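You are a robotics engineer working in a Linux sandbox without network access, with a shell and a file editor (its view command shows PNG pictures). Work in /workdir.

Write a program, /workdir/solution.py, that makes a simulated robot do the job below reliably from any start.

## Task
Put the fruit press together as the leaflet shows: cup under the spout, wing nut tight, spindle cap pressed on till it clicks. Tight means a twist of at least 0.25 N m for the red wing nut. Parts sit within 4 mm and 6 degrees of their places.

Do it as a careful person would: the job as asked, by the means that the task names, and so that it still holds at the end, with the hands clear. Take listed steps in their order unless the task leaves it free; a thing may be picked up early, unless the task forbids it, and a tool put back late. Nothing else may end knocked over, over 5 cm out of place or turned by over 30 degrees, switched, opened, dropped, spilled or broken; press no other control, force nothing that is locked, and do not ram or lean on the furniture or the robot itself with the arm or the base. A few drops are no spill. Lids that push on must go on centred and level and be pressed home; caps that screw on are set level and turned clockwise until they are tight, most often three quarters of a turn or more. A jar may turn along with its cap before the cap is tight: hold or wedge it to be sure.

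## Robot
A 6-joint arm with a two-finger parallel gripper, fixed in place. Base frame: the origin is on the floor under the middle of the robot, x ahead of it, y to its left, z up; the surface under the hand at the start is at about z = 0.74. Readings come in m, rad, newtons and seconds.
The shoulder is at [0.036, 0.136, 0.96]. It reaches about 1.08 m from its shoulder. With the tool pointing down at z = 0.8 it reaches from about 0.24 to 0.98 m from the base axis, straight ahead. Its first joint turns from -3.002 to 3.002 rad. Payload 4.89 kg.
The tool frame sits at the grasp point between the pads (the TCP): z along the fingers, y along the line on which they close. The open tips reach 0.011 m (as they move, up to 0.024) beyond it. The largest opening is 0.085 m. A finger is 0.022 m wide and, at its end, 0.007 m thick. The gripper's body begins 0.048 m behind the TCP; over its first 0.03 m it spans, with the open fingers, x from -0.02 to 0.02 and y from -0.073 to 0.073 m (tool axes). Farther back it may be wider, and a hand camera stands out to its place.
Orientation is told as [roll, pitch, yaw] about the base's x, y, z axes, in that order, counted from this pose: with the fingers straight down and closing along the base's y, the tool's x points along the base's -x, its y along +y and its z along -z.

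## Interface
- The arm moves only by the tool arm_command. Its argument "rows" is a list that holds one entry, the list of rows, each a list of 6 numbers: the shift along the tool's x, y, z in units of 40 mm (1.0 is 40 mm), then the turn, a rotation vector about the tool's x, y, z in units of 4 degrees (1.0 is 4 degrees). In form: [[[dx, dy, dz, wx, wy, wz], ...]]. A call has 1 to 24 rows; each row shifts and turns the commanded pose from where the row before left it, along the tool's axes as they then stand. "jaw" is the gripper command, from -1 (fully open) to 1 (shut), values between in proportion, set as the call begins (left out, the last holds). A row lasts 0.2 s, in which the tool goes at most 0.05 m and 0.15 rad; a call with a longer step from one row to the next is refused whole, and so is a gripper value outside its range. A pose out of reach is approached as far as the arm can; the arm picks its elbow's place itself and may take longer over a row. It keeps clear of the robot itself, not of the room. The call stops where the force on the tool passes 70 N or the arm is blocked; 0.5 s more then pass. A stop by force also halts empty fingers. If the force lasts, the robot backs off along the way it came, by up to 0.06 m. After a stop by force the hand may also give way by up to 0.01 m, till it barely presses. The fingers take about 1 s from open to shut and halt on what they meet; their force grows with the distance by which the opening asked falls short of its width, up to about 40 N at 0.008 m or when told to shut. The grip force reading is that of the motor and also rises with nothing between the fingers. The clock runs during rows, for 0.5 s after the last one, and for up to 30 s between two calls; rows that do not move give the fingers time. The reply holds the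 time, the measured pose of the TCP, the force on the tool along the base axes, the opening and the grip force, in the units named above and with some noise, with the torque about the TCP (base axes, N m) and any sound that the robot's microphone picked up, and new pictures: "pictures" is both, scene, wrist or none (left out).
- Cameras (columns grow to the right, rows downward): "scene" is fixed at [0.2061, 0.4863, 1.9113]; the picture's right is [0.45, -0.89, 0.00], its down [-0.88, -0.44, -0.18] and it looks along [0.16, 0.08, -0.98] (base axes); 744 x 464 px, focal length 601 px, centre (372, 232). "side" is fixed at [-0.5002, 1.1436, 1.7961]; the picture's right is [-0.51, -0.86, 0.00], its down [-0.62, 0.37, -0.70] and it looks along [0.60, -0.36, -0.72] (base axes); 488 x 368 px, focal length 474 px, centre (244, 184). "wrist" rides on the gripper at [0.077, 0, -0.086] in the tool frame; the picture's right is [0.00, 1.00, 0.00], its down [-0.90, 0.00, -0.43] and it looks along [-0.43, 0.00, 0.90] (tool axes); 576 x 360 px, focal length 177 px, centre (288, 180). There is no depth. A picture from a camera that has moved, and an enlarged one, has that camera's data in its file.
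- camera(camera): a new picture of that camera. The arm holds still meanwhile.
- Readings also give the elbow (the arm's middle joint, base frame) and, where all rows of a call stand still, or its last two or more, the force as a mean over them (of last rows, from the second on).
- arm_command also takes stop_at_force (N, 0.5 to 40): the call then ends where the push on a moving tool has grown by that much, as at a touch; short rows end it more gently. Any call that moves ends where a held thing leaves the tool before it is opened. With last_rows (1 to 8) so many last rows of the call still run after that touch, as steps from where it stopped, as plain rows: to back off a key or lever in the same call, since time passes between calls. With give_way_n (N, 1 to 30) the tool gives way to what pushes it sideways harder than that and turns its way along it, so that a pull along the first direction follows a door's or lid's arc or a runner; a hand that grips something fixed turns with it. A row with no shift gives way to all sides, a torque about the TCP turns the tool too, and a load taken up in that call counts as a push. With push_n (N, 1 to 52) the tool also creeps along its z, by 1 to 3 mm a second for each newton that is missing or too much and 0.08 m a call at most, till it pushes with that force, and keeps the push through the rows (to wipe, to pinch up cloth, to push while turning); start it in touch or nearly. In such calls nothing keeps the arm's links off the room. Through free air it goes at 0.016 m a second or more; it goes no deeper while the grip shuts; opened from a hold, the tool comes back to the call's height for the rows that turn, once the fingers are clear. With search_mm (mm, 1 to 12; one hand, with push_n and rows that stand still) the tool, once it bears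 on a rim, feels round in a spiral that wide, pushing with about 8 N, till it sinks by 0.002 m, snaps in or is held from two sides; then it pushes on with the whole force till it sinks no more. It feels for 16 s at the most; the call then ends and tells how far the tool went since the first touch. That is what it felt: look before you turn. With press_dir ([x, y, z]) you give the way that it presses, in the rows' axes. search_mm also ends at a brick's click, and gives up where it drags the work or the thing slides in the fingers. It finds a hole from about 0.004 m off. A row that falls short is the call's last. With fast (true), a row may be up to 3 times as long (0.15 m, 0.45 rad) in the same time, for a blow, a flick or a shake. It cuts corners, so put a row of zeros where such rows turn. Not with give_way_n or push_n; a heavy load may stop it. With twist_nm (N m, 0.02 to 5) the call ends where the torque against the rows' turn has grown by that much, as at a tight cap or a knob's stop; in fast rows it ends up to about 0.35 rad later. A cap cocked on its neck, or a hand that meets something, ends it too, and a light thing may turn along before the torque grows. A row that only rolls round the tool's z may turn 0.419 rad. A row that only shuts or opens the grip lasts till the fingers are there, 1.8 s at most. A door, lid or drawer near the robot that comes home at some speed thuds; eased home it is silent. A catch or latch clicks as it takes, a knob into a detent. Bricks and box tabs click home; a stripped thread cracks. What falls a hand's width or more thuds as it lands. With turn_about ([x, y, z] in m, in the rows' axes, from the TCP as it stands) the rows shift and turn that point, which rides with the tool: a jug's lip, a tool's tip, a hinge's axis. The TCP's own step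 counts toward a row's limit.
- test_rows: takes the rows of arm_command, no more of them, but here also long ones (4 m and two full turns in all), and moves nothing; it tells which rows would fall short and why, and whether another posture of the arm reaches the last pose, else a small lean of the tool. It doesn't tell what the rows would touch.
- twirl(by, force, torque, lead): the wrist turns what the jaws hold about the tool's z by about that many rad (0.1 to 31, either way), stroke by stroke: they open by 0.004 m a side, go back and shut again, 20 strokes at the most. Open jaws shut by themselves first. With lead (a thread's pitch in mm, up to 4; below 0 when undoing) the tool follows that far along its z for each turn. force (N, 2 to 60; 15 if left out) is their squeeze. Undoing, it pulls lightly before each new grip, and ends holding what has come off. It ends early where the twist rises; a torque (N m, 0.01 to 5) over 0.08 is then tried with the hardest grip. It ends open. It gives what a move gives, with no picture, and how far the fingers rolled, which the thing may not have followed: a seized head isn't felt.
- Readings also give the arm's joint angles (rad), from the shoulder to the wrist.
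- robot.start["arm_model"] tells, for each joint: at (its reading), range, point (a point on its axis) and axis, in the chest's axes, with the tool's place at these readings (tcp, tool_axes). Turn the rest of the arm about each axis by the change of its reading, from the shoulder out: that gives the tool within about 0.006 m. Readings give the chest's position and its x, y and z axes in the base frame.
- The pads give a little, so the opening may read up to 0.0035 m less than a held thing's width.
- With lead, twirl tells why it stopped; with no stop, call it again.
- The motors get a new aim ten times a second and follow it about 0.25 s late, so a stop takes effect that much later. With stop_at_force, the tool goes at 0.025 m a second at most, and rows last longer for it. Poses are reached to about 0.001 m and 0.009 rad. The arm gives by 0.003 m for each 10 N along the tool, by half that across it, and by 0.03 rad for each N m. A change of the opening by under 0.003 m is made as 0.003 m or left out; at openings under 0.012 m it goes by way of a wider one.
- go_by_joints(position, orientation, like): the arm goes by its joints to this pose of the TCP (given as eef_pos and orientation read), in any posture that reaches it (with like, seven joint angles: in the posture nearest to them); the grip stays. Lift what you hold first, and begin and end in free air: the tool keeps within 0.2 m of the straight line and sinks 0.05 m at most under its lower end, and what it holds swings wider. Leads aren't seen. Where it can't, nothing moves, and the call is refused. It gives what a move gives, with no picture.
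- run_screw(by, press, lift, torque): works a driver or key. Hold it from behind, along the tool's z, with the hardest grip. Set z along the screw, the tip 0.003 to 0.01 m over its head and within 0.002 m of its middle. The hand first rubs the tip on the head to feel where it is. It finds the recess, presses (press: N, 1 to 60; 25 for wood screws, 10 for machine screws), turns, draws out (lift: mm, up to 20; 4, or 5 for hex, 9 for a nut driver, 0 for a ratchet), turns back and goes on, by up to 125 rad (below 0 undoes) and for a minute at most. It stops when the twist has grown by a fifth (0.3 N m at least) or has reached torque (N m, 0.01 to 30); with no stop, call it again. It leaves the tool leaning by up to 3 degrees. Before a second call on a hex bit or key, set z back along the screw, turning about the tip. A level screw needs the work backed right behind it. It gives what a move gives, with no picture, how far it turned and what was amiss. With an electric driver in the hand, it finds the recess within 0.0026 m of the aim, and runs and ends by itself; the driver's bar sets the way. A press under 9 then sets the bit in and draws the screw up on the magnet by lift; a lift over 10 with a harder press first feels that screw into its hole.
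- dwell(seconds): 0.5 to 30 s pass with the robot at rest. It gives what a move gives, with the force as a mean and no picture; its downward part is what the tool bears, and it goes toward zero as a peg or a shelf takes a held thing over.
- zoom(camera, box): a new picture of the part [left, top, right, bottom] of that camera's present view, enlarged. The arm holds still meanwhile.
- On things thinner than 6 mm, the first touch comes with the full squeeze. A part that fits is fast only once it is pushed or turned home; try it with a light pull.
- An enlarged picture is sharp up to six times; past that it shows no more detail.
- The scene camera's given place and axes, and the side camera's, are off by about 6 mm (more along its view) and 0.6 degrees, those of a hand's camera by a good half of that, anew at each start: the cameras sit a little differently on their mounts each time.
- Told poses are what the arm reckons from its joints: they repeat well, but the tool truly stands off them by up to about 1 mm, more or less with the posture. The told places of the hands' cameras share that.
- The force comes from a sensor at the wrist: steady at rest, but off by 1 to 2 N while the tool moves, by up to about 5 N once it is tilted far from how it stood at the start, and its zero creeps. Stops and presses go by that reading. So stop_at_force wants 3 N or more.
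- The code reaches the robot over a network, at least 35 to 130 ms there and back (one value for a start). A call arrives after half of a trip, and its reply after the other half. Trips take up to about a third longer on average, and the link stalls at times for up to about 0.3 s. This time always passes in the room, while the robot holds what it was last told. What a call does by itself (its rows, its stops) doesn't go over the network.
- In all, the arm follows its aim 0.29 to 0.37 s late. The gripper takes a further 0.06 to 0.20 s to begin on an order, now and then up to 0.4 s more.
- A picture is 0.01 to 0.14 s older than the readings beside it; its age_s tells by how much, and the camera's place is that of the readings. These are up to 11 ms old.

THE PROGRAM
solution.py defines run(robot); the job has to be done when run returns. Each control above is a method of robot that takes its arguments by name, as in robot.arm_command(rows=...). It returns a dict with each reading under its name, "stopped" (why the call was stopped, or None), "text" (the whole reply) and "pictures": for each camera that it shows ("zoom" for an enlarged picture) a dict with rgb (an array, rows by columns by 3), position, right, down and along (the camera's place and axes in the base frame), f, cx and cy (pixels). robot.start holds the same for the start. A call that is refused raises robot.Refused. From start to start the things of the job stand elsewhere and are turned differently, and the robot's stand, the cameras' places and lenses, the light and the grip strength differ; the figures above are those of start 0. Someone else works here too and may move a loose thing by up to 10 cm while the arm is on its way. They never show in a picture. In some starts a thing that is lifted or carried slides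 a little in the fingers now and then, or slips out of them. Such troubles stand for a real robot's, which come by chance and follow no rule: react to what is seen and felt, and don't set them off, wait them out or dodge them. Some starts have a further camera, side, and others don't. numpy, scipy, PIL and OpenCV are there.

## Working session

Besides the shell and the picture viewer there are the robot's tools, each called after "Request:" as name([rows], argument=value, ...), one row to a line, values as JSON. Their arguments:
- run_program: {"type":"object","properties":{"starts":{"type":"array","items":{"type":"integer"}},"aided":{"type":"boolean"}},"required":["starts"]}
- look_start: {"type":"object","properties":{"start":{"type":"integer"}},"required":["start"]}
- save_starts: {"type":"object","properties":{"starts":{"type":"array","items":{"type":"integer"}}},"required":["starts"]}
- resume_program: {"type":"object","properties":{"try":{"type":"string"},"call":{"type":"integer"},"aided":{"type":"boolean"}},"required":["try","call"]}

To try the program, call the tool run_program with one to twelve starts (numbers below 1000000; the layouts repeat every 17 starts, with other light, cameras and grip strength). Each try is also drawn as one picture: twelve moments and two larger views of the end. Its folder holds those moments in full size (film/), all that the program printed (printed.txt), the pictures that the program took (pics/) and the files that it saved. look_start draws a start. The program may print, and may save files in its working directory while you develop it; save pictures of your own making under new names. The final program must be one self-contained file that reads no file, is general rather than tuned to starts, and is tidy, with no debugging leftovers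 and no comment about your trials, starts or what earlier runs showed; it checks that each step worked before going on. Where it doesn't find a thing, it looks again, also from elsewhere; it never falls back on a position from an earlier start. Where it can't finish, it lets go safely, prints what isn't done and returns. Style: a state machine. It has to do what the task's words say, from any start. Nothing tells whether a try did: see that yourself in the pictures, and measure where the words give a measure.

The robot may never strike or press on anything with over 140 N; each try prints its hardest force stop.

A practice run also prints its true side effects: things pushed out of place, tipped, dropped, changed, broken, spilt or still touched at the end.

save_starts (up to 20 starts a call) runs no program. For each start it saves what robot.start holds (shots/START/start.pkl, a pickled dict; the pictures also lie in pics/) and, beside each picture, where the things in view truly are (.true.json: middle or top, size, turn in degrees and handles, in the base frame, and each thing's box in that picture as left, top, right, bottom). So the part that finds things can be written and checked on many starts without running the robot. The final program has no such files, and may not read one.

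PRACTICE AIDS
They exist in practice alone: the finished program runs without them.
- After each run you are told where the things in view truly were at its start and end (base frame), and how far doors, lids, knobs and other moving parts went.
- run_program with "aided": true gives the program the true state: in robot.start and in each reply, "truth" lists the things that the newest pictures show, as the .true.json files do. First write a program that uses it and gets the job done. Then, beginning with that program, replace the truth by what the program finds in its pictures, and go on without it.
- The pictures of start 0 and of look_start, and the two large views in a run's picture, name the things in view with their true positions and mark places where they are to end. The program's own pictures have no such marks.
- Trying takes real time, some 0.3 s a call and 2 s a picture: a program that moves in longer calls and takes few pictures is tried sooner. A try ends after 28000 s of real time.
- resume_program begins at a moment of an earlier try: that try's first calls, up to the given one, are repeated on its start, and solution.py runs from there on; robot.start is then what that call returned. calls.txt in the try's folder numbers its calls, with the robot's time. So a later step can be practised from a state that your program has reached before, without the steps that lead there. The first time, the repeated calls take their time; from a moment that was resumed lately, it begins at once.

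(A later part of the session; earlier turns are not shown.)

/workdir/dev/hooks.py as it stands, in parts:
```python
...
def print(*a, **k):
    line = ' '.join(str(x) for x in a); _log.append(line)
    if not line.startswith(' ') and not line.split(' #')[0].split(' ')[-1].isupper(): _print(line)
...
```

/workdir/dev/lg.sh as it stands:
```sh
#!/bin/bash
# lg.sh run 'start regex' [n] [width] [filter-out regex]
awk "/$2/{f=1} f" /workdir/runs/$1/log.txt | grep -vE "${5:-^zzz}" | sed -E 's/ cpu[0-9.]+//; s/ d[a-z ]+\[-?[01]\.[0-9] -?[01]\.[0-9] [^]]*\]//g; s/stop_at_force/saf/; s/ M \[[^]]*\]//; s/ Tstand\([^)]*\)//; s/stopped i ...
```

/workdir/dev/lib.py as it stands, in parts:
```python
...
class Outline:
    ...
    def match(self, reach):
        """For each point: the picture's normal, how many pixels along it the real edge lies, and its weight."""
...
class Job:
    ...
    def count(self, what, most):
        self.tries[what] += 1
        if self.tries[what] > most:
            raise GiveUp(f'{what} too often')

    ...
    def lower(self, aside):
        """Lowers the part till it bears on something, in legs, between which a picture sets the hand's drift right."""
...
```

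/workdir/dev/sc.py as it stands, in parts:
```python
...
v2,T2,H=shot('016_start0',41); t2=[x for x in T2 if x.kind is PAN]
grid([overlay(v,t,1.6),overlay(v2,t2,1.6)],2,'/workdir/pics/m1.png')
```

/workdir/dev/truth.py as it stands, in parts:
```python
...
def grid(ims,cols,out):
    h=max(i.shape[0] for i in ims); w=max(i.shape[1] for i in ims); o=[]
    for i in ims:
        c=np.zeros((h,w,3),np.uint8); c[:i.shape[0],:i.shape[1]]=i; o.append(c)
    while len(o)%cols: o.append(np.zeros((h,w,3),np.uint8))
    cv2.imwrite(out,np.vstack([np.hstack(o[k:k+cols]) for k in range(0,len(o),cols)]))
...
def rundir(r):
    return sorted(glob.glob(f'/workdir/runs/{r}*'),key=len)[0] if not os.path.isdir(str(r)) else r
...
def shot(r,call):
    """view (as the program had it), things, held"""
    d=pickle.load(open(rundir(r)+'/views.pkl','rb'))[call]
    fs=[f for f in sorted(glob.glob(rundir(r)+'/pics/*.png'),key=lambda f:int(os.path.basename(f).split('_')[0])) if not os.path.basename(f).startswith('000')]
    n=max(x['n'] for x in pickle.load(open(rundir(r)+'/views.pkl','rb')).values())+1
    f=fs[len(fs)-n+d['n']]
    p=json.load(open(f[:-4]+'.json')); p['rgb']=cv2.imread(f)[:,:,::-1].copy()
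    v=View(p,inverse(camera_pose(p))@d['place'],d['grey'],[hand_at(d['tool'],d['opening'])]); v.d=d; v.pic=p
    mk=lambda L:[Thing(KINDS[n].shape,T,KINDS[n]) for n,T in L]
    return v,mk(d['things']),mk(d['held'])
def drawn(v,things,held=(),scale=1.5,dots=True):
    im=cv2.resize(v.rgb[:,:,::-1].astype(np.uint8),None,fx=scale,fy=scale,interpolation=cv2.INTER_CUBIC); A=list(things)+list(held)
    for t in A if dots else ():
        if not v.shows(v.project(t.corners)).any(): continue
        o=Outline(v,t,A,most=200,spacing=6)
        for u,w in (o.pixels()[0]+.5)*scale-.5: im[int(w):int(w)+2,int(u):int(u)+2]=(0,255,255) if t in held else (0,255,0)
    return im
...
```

Request:
run_program(starts=[0,1,6,9], aided=true)

```text
start 0: the program ran to its end; ended at 1184 s after 570 calls; force stops 0; side effects: none; picture: runs/017_start0/film.png
truly, at the start (base frame, m): press stand middle [0.318, 0.685, 0.845], turned 45.0 degrees; blue juice cup middle [0.327, 0.474, 0.766], turned -43.0 degrees; white juice pan middle [0.189, 0.947, 0.751], turned -48.0 degrees; hoop cage middle [0.019, 0.813, 0.773], turned 111.0 degrees; stave middle [0.574, 0.613, 0.792], turned -65.0 degrees; stave middle [0.593, 0.572, 0.792], turned -65.0 degrees; stave middle [0.612, 0.532, 0.792], turned -65.0 degrees; stave middle [0.631, 0.491, 0.792], turned -65.0 degrees; stave middle [0.65, 0.45, 0.792], turned -65.0 degrees; stave middle [0.617, 0.634, 0.792], turned -65.0 degrees; stave middle [0.636, 0.593, 0.792], turned -65.0 degrees; stave middle [0.655, 0.552, 0.792], turned -65.0 degrees; stave middle [0.674, 0.511, 0.792], turned -65.0 degrees; stave middle [0.693, 0.471, 0.792], turned -65.0 degrees; half-round pressing board middle [0.423, 0.458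, 0.761], turned 40.0 degrees; pressing block middle [0.676, 0.231, 0.759], turned 55.0 degrees
truly, at the end (base frame, m): press stand middle [0.349, 0.638, 0.845], turned 46.0 degrees; blue juice cup middle [0.41, 0.579, 0.782], turned 32.0 degrees; white juice pan middle [0.333, 0.655, 0.831], turned 45.0 degrees; hoop cage middle [0.321, 0.668, 0.857], turned 117.0 degrees; stave middle [0.365, 0.624, 0.868], turned -135.0 degrees; stave middle [0.278, 0.712, 0.868], turned -135.0 degrees; stave middle [0.376, 0.696, 0.868], turned -63.0 degrees; stave middle [0.312, 0.73, 0.868], turned -172.0 degrees; stave middle [0.35, 0.723, 0.868], turned 153.0 degrees; stave middle [0.294, 0.613, 0.868], turned 153.0 degrees; stave middle [0.331, 0.607, 0.868], turned -171.0 degrees; stave middle [0.266, 0.641, 0.868], turned -63.0 degrees; stave middle [0.261, 0.678, 0.868], turned -99.0 degrees; stave middle [0.383, 0.659, 0.868], turned -99.0 degrees; half-round pressing board middle [0.342, 0.647, 0.845], turned -135.0 degrees; pressing block middle [0.334, 0.682, 0.879], turned -135.0 degrees
Giving up: lined the part up too often.
Not fitted: wing nut, cap.
fitted 18

start 1: the program ran to its end; ended at 755 s after 353 calls; force stops 0; side effects: none; picture: runs/017_start1/film.png
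truly, at the start (base frame, m): press stand middle [0.364, 0.713, 0.845], turned 142.0 degrees; blue juice cup middle [0.391, 0.452, 0.766], turned -176.0 degrees; white juice pan middle [0.181, 0.973, 0.751], turned -166.0 degrees; hoop cage middle [-0.041, 0.833, 0.773], turned 71.0 degrees; stave middle [0.546, 0.634, 0.792], turned -54.0 degrees; stave middle [0.572, 0.597, 0.792], turned -54.0 degrees; stave middle [0.599, 0.561, 0.792], turned -54.0 degrees; stave middle [0.625, 0.524, 0.792], turned -54.0 degrees; stave middle [0.651, 0.487, 0.792], turned -54.0 degrees; stave middle [0.585, 0.662, 0.792], turned -54.0 degrees; stave middle [0.612, 0.625, 0.792], turned -54.0 degrees; stave middle [0.638, 0.589, 0.792], turned -54.0 degrees; stave middle [0.664, 0.552, 0.792], turned -54.0 degrees; stave middle [0.69, 0.515, 0.792], turned -54.0 degrees; half-round pressing board middle [0.486, 0.499, 0.761], turned -40.0 degrees; pressing block middle [0.477, 0.318, 0.759], turned -127.0 degrees
truly, at the end (base frame, m): press stand middle [0.364, 0.713, 0.845], turned 142.0 degrees; blue juice cup middle [0.415, 0.778, 0.782], turned -154.0 degrees; white juice pan middle [0.35, 0.694, 0.831], turned 143.0 degrees; hoop cage middle [0.34, 0.68, 0.857], turned 72.0 degrees; stave middle [0.399, 0.661, 0.868], turned -108.0 degrees; stave middle [0.304, 0.731, 0.868], turned -144.0 degrees; stave middle [0.399, 0.699, 0.868], turned -72.0 degrees; stave middle [0.341, 0.742, 0.868], turned 0.0 degrees; stave middle [0.377, 0.73, 0.868], turned 144.0 degrees; stave middle [0.304, 0.631, 0.868], turned -36.0 degrees; stave middle [0.34, 0.619, 0.868], turned 180.0 degrees; stave middle [0.281, 0.662, 0.868], turned -72.0 degrees; stave middle [0.377, 0.63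, 0.868], turned 36.0 degrees; stave middle [0.281, 0.7, 0.868], turned 72.0 degrees; half-round pressing board middle [0.322, 0.656, 0.848], turned 143.0 degrees; pressing block middle [0.477, 0.318, 0.759], turned -127.0 degrees
Giving up: the board lies where the hand can't take it.
Not fitted: board 2, block 1, block 2, plate, wing nut, cap.
fitted 14

start 6: the program ran to its end; ended at 658 s after 322 calls; force stops 0; side effects: none; picture: runs/017_start6/film.png
truly, at the start (base frame, m): press stand middle [0.476, 0.637, 0.845], turned 37.0 degrees; blue juice cup middle [0.397, 0.392, 0.766], turned -179.0 degrees; white juice pan middle [0.149, 0.958, 0.751], turned -165.0 degrees; hoop cage middle [0.053, 0.752, 0.773], turned -138.0 degrees; stave middle [0.561, 0.465, 0.792], turned -41.0 degrees; stave middle [0.595, 0.435, 0.792], turned -41.0 degrees; stave middle [0.629, 0.406, 0.792], turned -41.0 degrees; stave middle [0.662, 0.376, 0.792], turned -41.0 degrees; stave middle [0.696, 0.346, 0.792], turned -41.0 degrees; stave middle [0.593, 0.501, 0.792], turned -41.0 degrees; stave middle [0.627, 0.471, 0.792], turned -41.0 degrees; stave middle [0.66, 0.442, 0.792], turned -41.0 degrees; stave middle [0.694, 0.412, 0.792], turned -41.0 degrees; stave middle [0.728, 0.382, 0.792], turned -41.0 degrees; half-round pressing board middle [0.72, 0.487, 0.761], turned 128.0 degrees; pressing block middle [0.809, 0.339, 0.759], turned -56.0 degrees
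truly, at the end (base frame, m): press stand middle [0.476, 0.637, 0.845], turned 37.0 degrees; blue juice cup middle [0.526, 0.57, 0.782], turned -82.0 degrees; white juice pan middle [0.462, 0.657, 0.831], turned 37.0 degrees; hoop cage middle [0.451, 0.673, 0.857], turned -146.0 degrees; stave middle [0.489, 0.722, 0.868], turned -37.0 degrees; stave middle [0.453, 0.734, 0.868], turned -2.0 degrees; stave middle [0.51, 0.69, 0.868], turned 106.0 degrees; stave middle [0.416, 0.724, 0.868], turned 34.0 degrees; stave middle [0.509, 0.652, 0.868], turned 70.0 degrees; stave middle [0.393, 0.694, 0.868], turned 70.0 degrees; stave middle [0.486, 0.621, 0.868], turned 34.0 degrees; stave middle [0.391, 0.656, 0.868], turned 106.0 degrees; stave middle [0.448, 0.611, 0.868], turned -2.0 degrees; stave middle [0.413, 0.624, 0.868], turned -38.0 degrees; half-round pressing board middle [0.72, 0.487, 0.761], turned 128.0 degrees; pressing block middle [0.809, 0.339, 0.759], turned -56.0 degrees
Giving up: the stave lies where the hand can't take it.
Not fitted: stave 8, board 1, board 2, block 1, block 2, plate, wing nut, cap.
fitted 12

start 9: the program ran to its end; ended at 1172 s after 531 calls; force stops 0; side effects: none; picture: runs/017_start9/film.png
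truly, at the start (base frame, m): press stand middle [0.394, 0.651, 0.845], turned -139.0 degrees; blue juice cup middle [0.373, 0.407, 0.766], turned -9.0 degrees; white juice pan middle [0.174, 0.887, 0.751], turned -139.0 degrees; hoop cage middle [0.127, 0.67, 0.773], turned 47.0 degrees; stave middle [0.564, 0.493, 0.792], turned -45.0 degrees; stave middle [0.596, 0.461, 0.792], turned -45.0 degrees; stave middle [0.627, 0.429, 0.792], turned -45.0 degrees; stave middle [0.659, 0.397, 0.792], turned -45.0 degrees; stave middle [0.69, 0.365, 0.792], turned -45.0 degrees; stave middle [0.598, 0.527, 0.792], turned -45.0 degrees; stave middle [0.63, 0.494, 0.792], turned -45.0 degrees; stave middle [0.661, 0.462, 0.792], turned -45.0 degrees; stave middle [0.693, 0.43, 0.792], turned -45.0 degrees; stave middle [0.725, 0.398, 0.792], turned -45.0 degrees; half-round pressing board middle [0.741, 0.514, 0.761], turned -127.0 degrees; pressing block middle [0.714, 0.256, 0.759], turned 4.0 degrees
truly, at the end (base frame, m): press stand middle [0.394, 0.651, 0.845], turned -139.0 degrees; blue juice cup middle [0.34, 0.714, 0.782], turned 115.0 degrees; white juice pan middle [0.411, 0.634, 0.831], turned -138.0 degrees; hoop cage middle [0.423, 0.62, 0.857], turned 6.0 degrees; stave middle [0.455, 0.674, 0.868], turned -30.0 degrees; stave middle [0.417, 0.682, 0.868], turned 6.0 degrees; stave middle [0.48, 0.645, 0.868], turned 114.0 degrees; stave middle [0.382, 0.666, 0.868], turned 42.0 degrees; stave middle [0.484, 0.607, 0.868], turned 78.0 degrees; stave middle [0.363, 0.633, 0.868], turned 78.0 degrees; stave middle [0.465, 0.574, 0.868], turned 42.0 degrees; stave middle [0.367, 0.595, 0.868], turned 114.0 degrees; stave middle [0.43, 0.558, 0.868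], turned 6.0 degrees; stave middle [0.392, 0.566, 0.868], turned -30.0 degrees; half-round pressing board middle [0.405, 0.641, 0.845], turned 42.0 degrees; pressing block middle [0.714, 0.256, 0.759], turned 4.0 degrees
Giving up: searched the table too often.
Not fitted: board 2, block 1, block 2, plate, wing nut, cap.
fitted 14
```

```bash
cd /workdir; cat > dev/sm.py <<'E'
# compact summary of a run: per step, the shorts / check marks / unusual states
import sys,re,glob
for r in sorted(sum((glob.glob('/workdir/runs/'+a) for a in sys.argv[1:]),[])):
    try: L=open(r+'/log.txt').read().split('\n')
    except Exception: print(r,'no log'); continue
    out=[]; cur=None; pend=''; seq=''
    ab=dict(CHOOSE='',APPROACH='a',AIM='i',GRASP='g',CARRY='c',ALIGN='l',INSERT='',RELEASE='',CHECK='',SCREW='s',REGRIP='',TIGHTEN='T',PRESS='P')
    for l in L:
        m=re.match(r'(.*?) ?([A-Z]{3,}) #(\d+)-',l)
        if m:
            if m[1]!=cur:
                if cur: out.append('%s@%s %s'%(cur.replace('stave ','s'),c0,seq.replace('aigcl','')))
                cur,seq,c0=m[1],'',m[3]
            seq+=ab.get(m[2],'<%s@%s>'%(m[2].lower(),m[3]))+(pend if m[2]!='SCREW' else ''); pend=''
        elif l.startswith('   short'): pend+='%.0f,'%float(l.split()[1])
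        elif l.startswith('   check'): v=[float(x) for x in re.findall(r'-?[\d.]+',l)]; pend+='(%.2f'%v[0]+(' %.0f %.0f %.0f %.0f %.0f %.0f'%tuple(v[1:]) if max(map(abs,v[1:]))>2.5 else '')+')'
        elif l.startswith(('Giving','!','Trace')): pend+=' '+l[:60]
    out.append('%s@%s %s'%(cur,c0,seq+pend))
    print(r.split('/')[-1]+':',re.sub(r'(ig?s){3,}',lambda m:'s*%d'%m[0].count('s'),'; '.join(out))[:1500],'\n')
E
python3 dev/sm.py '017*'
```

```text
017_start0: cup@18 -0,(0.89); pan@40 a86,0,(0.65); cage@68 1,(0.43); s3@86 2,(0.77); s4@110 1,(0.78); s2@132 1,(0.84); s5@152 1,(0.82); s1@172 0,(0.82); s6@193 2,(0.79); s10@213 1,(0.81); s7@233 1,(0.80 -3 1 -0 -0 0 -1); s9@253 0,(0.85 4 -2 4 -1 -1 -0)<retrieve@273>1,(0.80); s8@295 1,(0.80); board 1@315 -4,(0.49); board 2@339 62,62,61,62,62,62,61,62,-3,(0.64); block 1@377 1,(0.79); block 2@400 1,(0.84); plate@421 1,(0.72); wing nut@440 aigcl18,20,21,21,23,26,31,19,22,ll19,21,21,21,22,25,18,19,23,ll17,21,22,19,21,24,28,19,21,ll20,24,22,20,21,24,28,20,22,ll18,21,20,20,21,24,28,19,23,ll<abandon@562> Giving up: lined the part up too often.<finish@568> 

017_start1: cup@15 -1,(0.93); pan@37 -1,(0.57); cage@60 -1,(0.43); s3@78 -1,(0.79); s4@100 -2,(0.78); s2@124 -1,(0.82); s5@145 -0,(0.82); s1@166 -1,(0.80); s6@187 -0,(0.77); s10@210 -1,(0.82); s7@231 -0,(0.80); s9@252 -1,(0.82); s8@273 -0,(0.86); board 1@294 -5,(0.71); board 2@322 aigcl61,61,1,(0.53 -0 0 7 0 7 0)<retrieve@349><abandon@351> Giving up: the board lies where the hand can't take it.<finish@351> 

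017_start6: cup@15 0,(0.79); pan@37 40,42,18,11,13,14,15,18,17,19,19,1,(0.54); cage@81 aial2,(0.35); s3@109 1,(0.73 3 -0 -0 -0 -0 -0); s4@133 1,(0.66); s2@155 0,(0.76); s5@176 4,(0.79); s1@196 0,(0.71); s6@216 0,(0.76); s10@237 1,(0.74); s7@257 2,(0.77); s9@278 1,(0.53); stave 8@298 aigcl7,(0.76 -12 -0 8 -0 4 -1)<retrieve@318><abandon@320> Giving up: the stave lies where the hand can't take it.<finish@320> 

017_start9: cup@15 aigc<recover@25><retrieve@26>-0,(0.92); pan@50 -0,(0.72); cage@73 0,(0.51); s4@91 0,(0.74); s5@111 1,(0.85); s3@131 0,(0.84); s6@152 -0,(0.82); s2@173 -1,(0.88); s7@194 -0,(0.81); s1@214 -0,(0.86); s8@235 -0,(0.85); s10@256 0,(0.83); s9@277 0,(0.84); board 1@297 aigc<recover@307><retrieve@307><survey@314>aiaaigcl61,61,7,9,8,9,-4,(0.61)<survey@393><survey@427><survey@461><survey@495><survey@529><abandon@529> Giving up: searched the table too often.<finish@529> 
```

```bash
cd /workdir && for r in runs/017*; do stat -c '%n %y' $r/solution.py $r/pics/000_scene.png $r/log.txt $r/film.png | cut -c1-70; grep -o 'cpu[0-9.]*' $r/log.txt | cut -c4- | awk '{s+=$1} END {print "cpu",s}'; ls $r/pics/*.png | wc -l; done; head -20 runs/017_start0/calls.txt; python3 - <<'E'
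import re,collections
L=open('/workdir/runs/017_start0/calls.txt').read().split('\n')
print(L[100:112])
E
```

```text
runs/017_start0/solution.py 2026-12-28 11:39:08.704598926 +0000
runs/017_start0/pics/000_scene.png 1970-01-01 00:00:00.000000000 +0000
runs/017_start0/log.txt 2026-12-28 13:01:29.757550739 +0000
runs/017_start0/film.png 1970-01-01 00:00:00.000000000 +0000
cpu 119.2
150
runs/017_start1/solution.py 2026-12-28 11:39:07.122500269 +0000
runs/017_start1/pics/000_scene.png 1970-01-01 00:00:00.000000000 +0000
runs/017_start1/log.txt 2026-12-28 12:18:33.985446624 +0000
runs/017_start1/film.png 1970-01-01 00:00:00.000000000 +0000
cpu 127.1
110
runs/017_start6/solution.py 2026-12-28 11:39:08.582326472 +0000
runs/017_start6/pics/000_scene.png 1970-01-01 00:00:00.000000000 +0000
runs/017_start6/log.txt 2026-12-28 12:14:11.292528741 +0000
runs/017_start6/film.png 1970-01-01 00:00:00.000000000 +0000
cpu 97.2
97
runs/017_start9/solution.py 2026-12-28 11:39:07.967823377 +0000
runs/017_start9/pics/000_scene.png 1970-01-01 00:00:00.000000000 +0000
runs/017_start9/log.txt 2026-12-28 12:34:17.600780151 +0000
runs/017_start9/film.png 1970-01-01 00:00:00.000000000 +0000
cpu 349.4
220
1 2.5 s arm_command
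2 2.6 s camera
3 8.1 s zoom
4 8.4 s zoom
5 8.6 s zoom
6 31.5 s arm_command
7 37.2 s arm_command
8 39.1 s arm_command
9 39.2 s zoom
10 44.1 s arm_command
11 44.2 s zoom
12 49.5 s arm_command
13 49.7 s zoom
14 55.0 s arm_command
15 55.1 s zoom
16 61.8 s arm_command
17 65.5 s arm_command
18 65.7 s zoom
19 68.7 s arm_command
20 73.7 s arm_command
['101 251.3 s arm_command', '102 252.7 s arm_command', '103 252.9 s zoom', '104 254.6 s arm_command', '105 260.0 s arm_command', '106 260.2 s camera', '107 265.7 s arm_command', '108 267.1 s arm_command', '109 269.4 s arm_command', '110 269.5 s zoom', '111 271.3 s arm_command', '112 276.2 s arm_command']
```

```bash
cd /workdir && dev/lg.sh 017_start0 'board 1 ALIGN' 14 200; dev/lg.sh 017_start0 'board 2 ALIGN' 12 200;  dev/lg.sh 017_start0 'plate ALIGN' 36 200
```

```text
board 1 ALIGN #327-329 pan:0.52 slide[-0.8 -0.3 0.5 | 0.1 0.3 0.8] Tcage(1.2 1.4 -0.2 -1 t0) Tboard(1.2 1.4 0.8 -1 t1)
   #330 saf=5.00 z243.1 F [-0.3, -0.1, 0.4] w18.7/31N 
   #332 saf=5.00 z205.5 F [-0.2, 0.1, 0.4] w18.7/30N 
   #334 saf=5.00 z168.5 F [0.2, 0.0, 0.3] w18.7/31N 
   #336 saf=5.00 z145.5 F [0.1, 0.3, 1.2] w18.7/31N row 16: touch STOP
   short -3.5 [0.0 0.0 0.0 | 0.0 0.0 0.0]
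board 1 INSERT #329-336 Tcage(1.2 1.4 -0.2 -1 t0) Tboard(1.0 0.5 0.3 -0 t1)
   #337 jaw=0.46 z145.7 F [0.2, 0.1, 0.9] w22.9/0N 
board 1 RELEASE #336-338
   check 0.49 [2.0 0.9 -0.0 | 0.3 -0.1 -0.0]
board 1 CHECK #338-339 board:0.50,0.50 dboard[2.0 0.9 -0.0 | 0.3 -0.1 -0.0] Tcage(1.2 1.4 -0.2 -1 t0) Tboard(1.2 1.0 -0.3 -0 t0)
board 2 CHOOSE #339-339 pitch -0 tip [20.5  0.  34.3] roll -1.4/-1.4
   #340 jaw=0.27 z176.5 F [0.0, -0.1, -0.1] w30.7/0N 
board 2 APPROACH #339-342 board:0.68,0.68 block:0.52 dboard[-1.8 -2.6 0.0 | 0.0 -0.0 -0.0] dblock[0.7 4.2 -0.0 | -0.0 0.0 0.3] Tcage(1.2 1.4 -0.2 -1 t0)
board 2 ALIGN #351-353 pan:0.21 slide[0.4 -0.1 0.6 | -0.1 0.1 0.2] Tcage(0.5 -0.2 -0.2 -0 t0)
   #354 saf=5.00 z243.3 F [0.4, -0.4, 0.2] w18.7/31N 
   #356 saf=5.00 z210.9 F [0.8, -0.6, 1.2] w18.7/30N row 21: touch STOP
   short 62.0 [0.0 0.0 0.0 | 0.0 0.0 0.0]
   #358 saf=5.00 z211.2 F [0.0, -0.3, 1.1] w18.7/31N row 6: touch STOP
   short 62.3 [1.2 0.0 0.0 | 0.0 0.0 0.0]
   #360 saf=5.00 z210.3 F [0.0, 0.1, 1.0] w18.7/31N row 6: touch STOP
   short 61.4 [-1.2 0.0 0.0 | 0.0 0.0 0.0]
   #362 saf=5.00 z211.0 F [0.0, -0.4, 1.0] w18.7/30N row 6: touch STOP
   short 62.1 [0.0 1.2 0.0 | 0.0 0.0 0.0]
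   #364 saf=5.00 z211.1 F [-0.2, -0.5, 1.5] w18.7/31N row 6: touch STOP
   short 62.2 [0.0 -1.2 0.0 | 0.0 0.0 0.0]
plate ALIGN #432-434 stand:0.36 slide[0.5 -0.3 -0.6 | -0.0 0.0 0.1] Tcage(2.0 1.8 -0.2 -1 t0)
   #435 saf=5.00 z215.2 F [-0.4, -1.2, -1.3] w30.4/39N 
   #437 saf=5.00 z190.0 F [0.2, -0.3, -1.0] w30.4/39N row 17: touch STOP
   short 0.7 [0.0 0.0 0.0 | 0.0 0.0 0.0]
plate INSERT #434-437 Tcage(2.0 1.8 -0.2 -1 t0)
   #438 jaw=-0.17 z190.0 F [0.3, -0.1, 0.8] w49.7/0N 
plate RELEASE #437-439
   check 0.72 [0.1 -0.6 -0.0 | 0.3 -0.5 -0.0]
plate CHECK #439-440 plate:0.74,0.73 Tcage(2.0 1.8 -0.2 -1 t0)
wing nut CHOOSE #440-440 pitch -0 tip [0. 0. 4.] roll 1.5/0.2
   #441 jaw=-0.22 z228.5 F [0.0, -0.1, 0.0] w52.8/0N 
wing nut APPROACH #440-443 wing nut:0.67,0.67 stand:0.53 dwing nut[-1.8 8.0 -0.0 | 0.0 -0.0 -1.2] Tcage(-0.2 2.0 -0.2 -1 t0)
wing nut AIM #443-445 wing nut:0.76 Tcage(-0.2 2.0 -0.2 -1 t0)
   #447 saf=4.00 z27.4 F [0.0, -0.2, 0.7] w52.8/0N 
   #448 jaw=0.43 z27.5 F [0.2, -0.1, 0.5] w31.7/32N 
wing nut GRASP #445-449
wing nut CARRY #449-452 stand:0.53 Tcage(1.9 1.6 -0.2 -1 t0)
wing nut ALIGN #452-454 stand:0.04 slide[0.4 -0.4 -1.1 | -0.1 0.0 0.0] Tcage(1.9 1.6 -0.2 -1 t0)
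   #455 saf=5.00 z224.2 F [0.7, -2.7, -0.8] w31.7/31N row 16: touch STOP
   short 18.1 [0.0 0.0 0.0 | 0.0 0.0 0.0]
   #457 saf=5.00 z226.6 F [0.9, -3.6, -2.3] w31.7/31N row 4: touch STOP
   short 20.5 [0.9 0.0 0.0 | 0.0 0.0 0.0]
   #459 saf=5.00 z226.9 F [1.0, -3.1, -0.6] w31.7/31N row 6: touch STOP
   short 20.8 [-0.9 0.0 0.0 | 0.0 0.0 0.0]
   #461 saf=5.00 z226.7 F [0.7, -1.1, 0.2] w31.7/31N row 6: touch STOP
   short 20.6 [0.0 0.9 0.0 | 0.0 0.0 0.0]
   #463 saf=5.00 z229.4 F [0.7, -3.8, -2.5] w31.7/32N row 4: touch STOP
   short 23.3 [0.0 -0.9 0.0 | 0.0 0.0 0.0]
   #465 saf=5.00 z232.5 F [1.6, -6.2, -3.7] w31.7/31N row 4: touch STOP
   short 26.4 [1.8 0.0 0.0 | 0.0 0.0 0.0]
   #467 saf=5.00 z236.9 F [0.0, -1.2, -0.9] w31.7/31N row 4: touch STOP
   short 30.8 [-1.8 0.0 0.0 | 0.0 0.0 0.0]
   #469 saf=5.00 z225.1 F [0.3, -0.8, -1.3] w31.7/31N row 12: touch STOP
   short 19.0 [0.0 1.8 0.0 | 0.0 0.0 0.0]
   #471 saf=5.00 z228.0 F [0.3, -3.0, -2.6] w31.7/31N row 4: touch STOP
   short 21.9 [0.0 -1.8 0.0 | 0.0 0.0 0.0]
```

```bash
cd /workdir && dev/lg.sh 017_start9 'board 1 CHOOSE' 34 330 '^   #'; cd dev; python3 - <<'E'
from truth import *
ims=[]
for r,a,b in (('017_start9',307,314),('017_start1',348,351),('017_start6',317,320),('017_start0',453,453)):
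    for c in sorted(pickle.load(open(rundir(r)+'/views.pkl','rb'))):
        if a<=c<=b:
            v,T,H=shot(r,c); im=drawn(v,T,H,1.5); im=cv2.resize(im,(640,400),interpolation=cv2.INTER_AREA); cv2.putText(im,'%s %d %s'%(r[4:],c,v.d['name']),(4,14),0,.5,(0,255,255),1); ims.append(im)
grid(ims,3,'/workdir/pics/m1.png')
E
```

```text
board 1 CHOOSE #297-297 pitch -0 tip [20.5  0.  34.3] roll 0.1/1.4
board 1 APPROACH #297-300 board:0.73,0.73 block:0.76 dboard[-0.7 5.2 -0.0 | 0.0 -0.0 0.0] dblock[-4.7 -1.7 -0.0 | 0.0 0.0 0.1] Tcage(-0.3 -0.3 -0.1 -0 t0)
board 1 AIM #300-302 board:0.75 Tcage(-0.3 -0.3 -0.1 -0 t0)
board 1 GRASP #302-306
board 1 CARRY #306-307
board 1 RECOVER #307-307
board 1 RETRIEVE #307-314 board:0.32,0.28 Tcage(0.7 -0.3 -0.1 -0 t0)
board 1 SURVEY #314-348 board:0.39,0.35
stand 420 619 131; rack 644 446 -46; leaflet 449 840 34; plate 447 314 -0; wing nut 317 500 -48; board 719 531 -37; block 713 255 -86; block 486 433 -41; cap 259 458 0; cup 339 714 101; pan 423 619 131; cage 424 620 -48 Tcage(0.7 -0.3 -0.1 -0 t0)
board 1 CHOOSE #348-348 pitch -0 tip [20.5  0.  34.3] roll 1.1/2.5
board 1 APPROACH #348-351 board:0.78,0.78 Tcage(0.7 -0.3 -0.1 -0 t0) Tboard(-0.5 0.1 -0.0 -0 t0)
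board 1 AIM #351-353 board:0.02 Tcage(0.7 -0.3 -0.1 -0 t0)
board 1 APPROACH #353-356 board:0.73,0.33 dboard[-46.3 41.8 0.0 | -0.0 -0.0 -1.8] Tcage(0.7 -0.3 -0.1 -0 t0) Tboard(-0.6 -0.4 -0.0 -0 t0)
board 1 CHOOSE #356-356 pitch -0 tip [20.5  0.  34.3] roll 1.2/1.1
board 1 APPROACH #356-359 board:0.80,0.80 Tcage(0.7 -0.3 -0.1 -0 t0) Tboard(-0.9 -0.5 -0.0 -0 t0)
board 1 AIM #359-361 board:0.85 Tcage(0.7 -0.3 -0.1 -0 t0) Tboard(-0.8 -0.6 -0.0 -0 t0)
board 1 GRASP #361-365
board 1 CARRY #365-371 stand:0.48,0.45 Tcage(-0.4 -0.3 -0.1 -1 t0) Tboard(-1.6 0.2 2.9 -0 t1)
board 1 ALIGN #371-373 pan:0.32 slide[-0.6 0.1 2.3 | 0.2 0.4 0.3] Tcage(-0.0 0.1 -0.1 -1 t0) Tboard(-1.2 0.5 -0.1 0 t0)
   short 61.2 [0.0 0.0 0.0 | 0.0 0.0 0.0]
   short 61.3 [1.2 0.0 0.0 | 0.0 0.0 0.0]
   short 7.4 [-1.2 0.0 0.0 | 0.0 0.0 0.0]
   short 9.2 [0.0 0.0 0.0 | 0.0 0.0 0.0]
   short 7.5 [-2.4 0.0 0.0 | 0.0 0.0 0.0]
   short 8.6 [-1.2 1.2 0.0 | 0.0 0.0 0.0]
   short -4.2 [-1.2 -1.2 0.0 | 0.0 0.0 0.0]
board 1 INSERT #373-390 Tcage(-0.0 0.1 -0.1 -1 t0) Tboard(-0.9 0.6 -0.4 -1 t1)
board 1 RELEASE #390-392
   check 0.61 [-0.2 -0.6 0.0 | -0.0 0.0 0.3]
board 1 CHECK #392-393 board:0.61,0.61 Tcage(-0.0 0.1 -0.1 -1 t0) Tboard(-1.3 -0.2 -0.1 -0 t0)
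board 1 CHOOSE #393-393 pitch -0 tip [20.5  0.  34.3] roll -1.4/-1.4
board 1 SURVEY #393-427 board:0.37,0.35
stand 419 619 130; rack 644 446 -46; leaflet 449 840 34; plate 447 314 -0; wing nut 317 500 -48; block 713 255 -86; block 486 433 -41; cap 259 458 0; cup 339 714 100; pan 422 620 131; cage 423 620 -49; board 422 620 132 Tcage(-0.0 0.1 -0.1 -1 t0) Tboard(-1.3 -0.2 -0.1 -0 t0)
board 1 CHOOSE #427-427 pitch -0 tip [20.5  0.  34.3] roll -1.4/2.5
```

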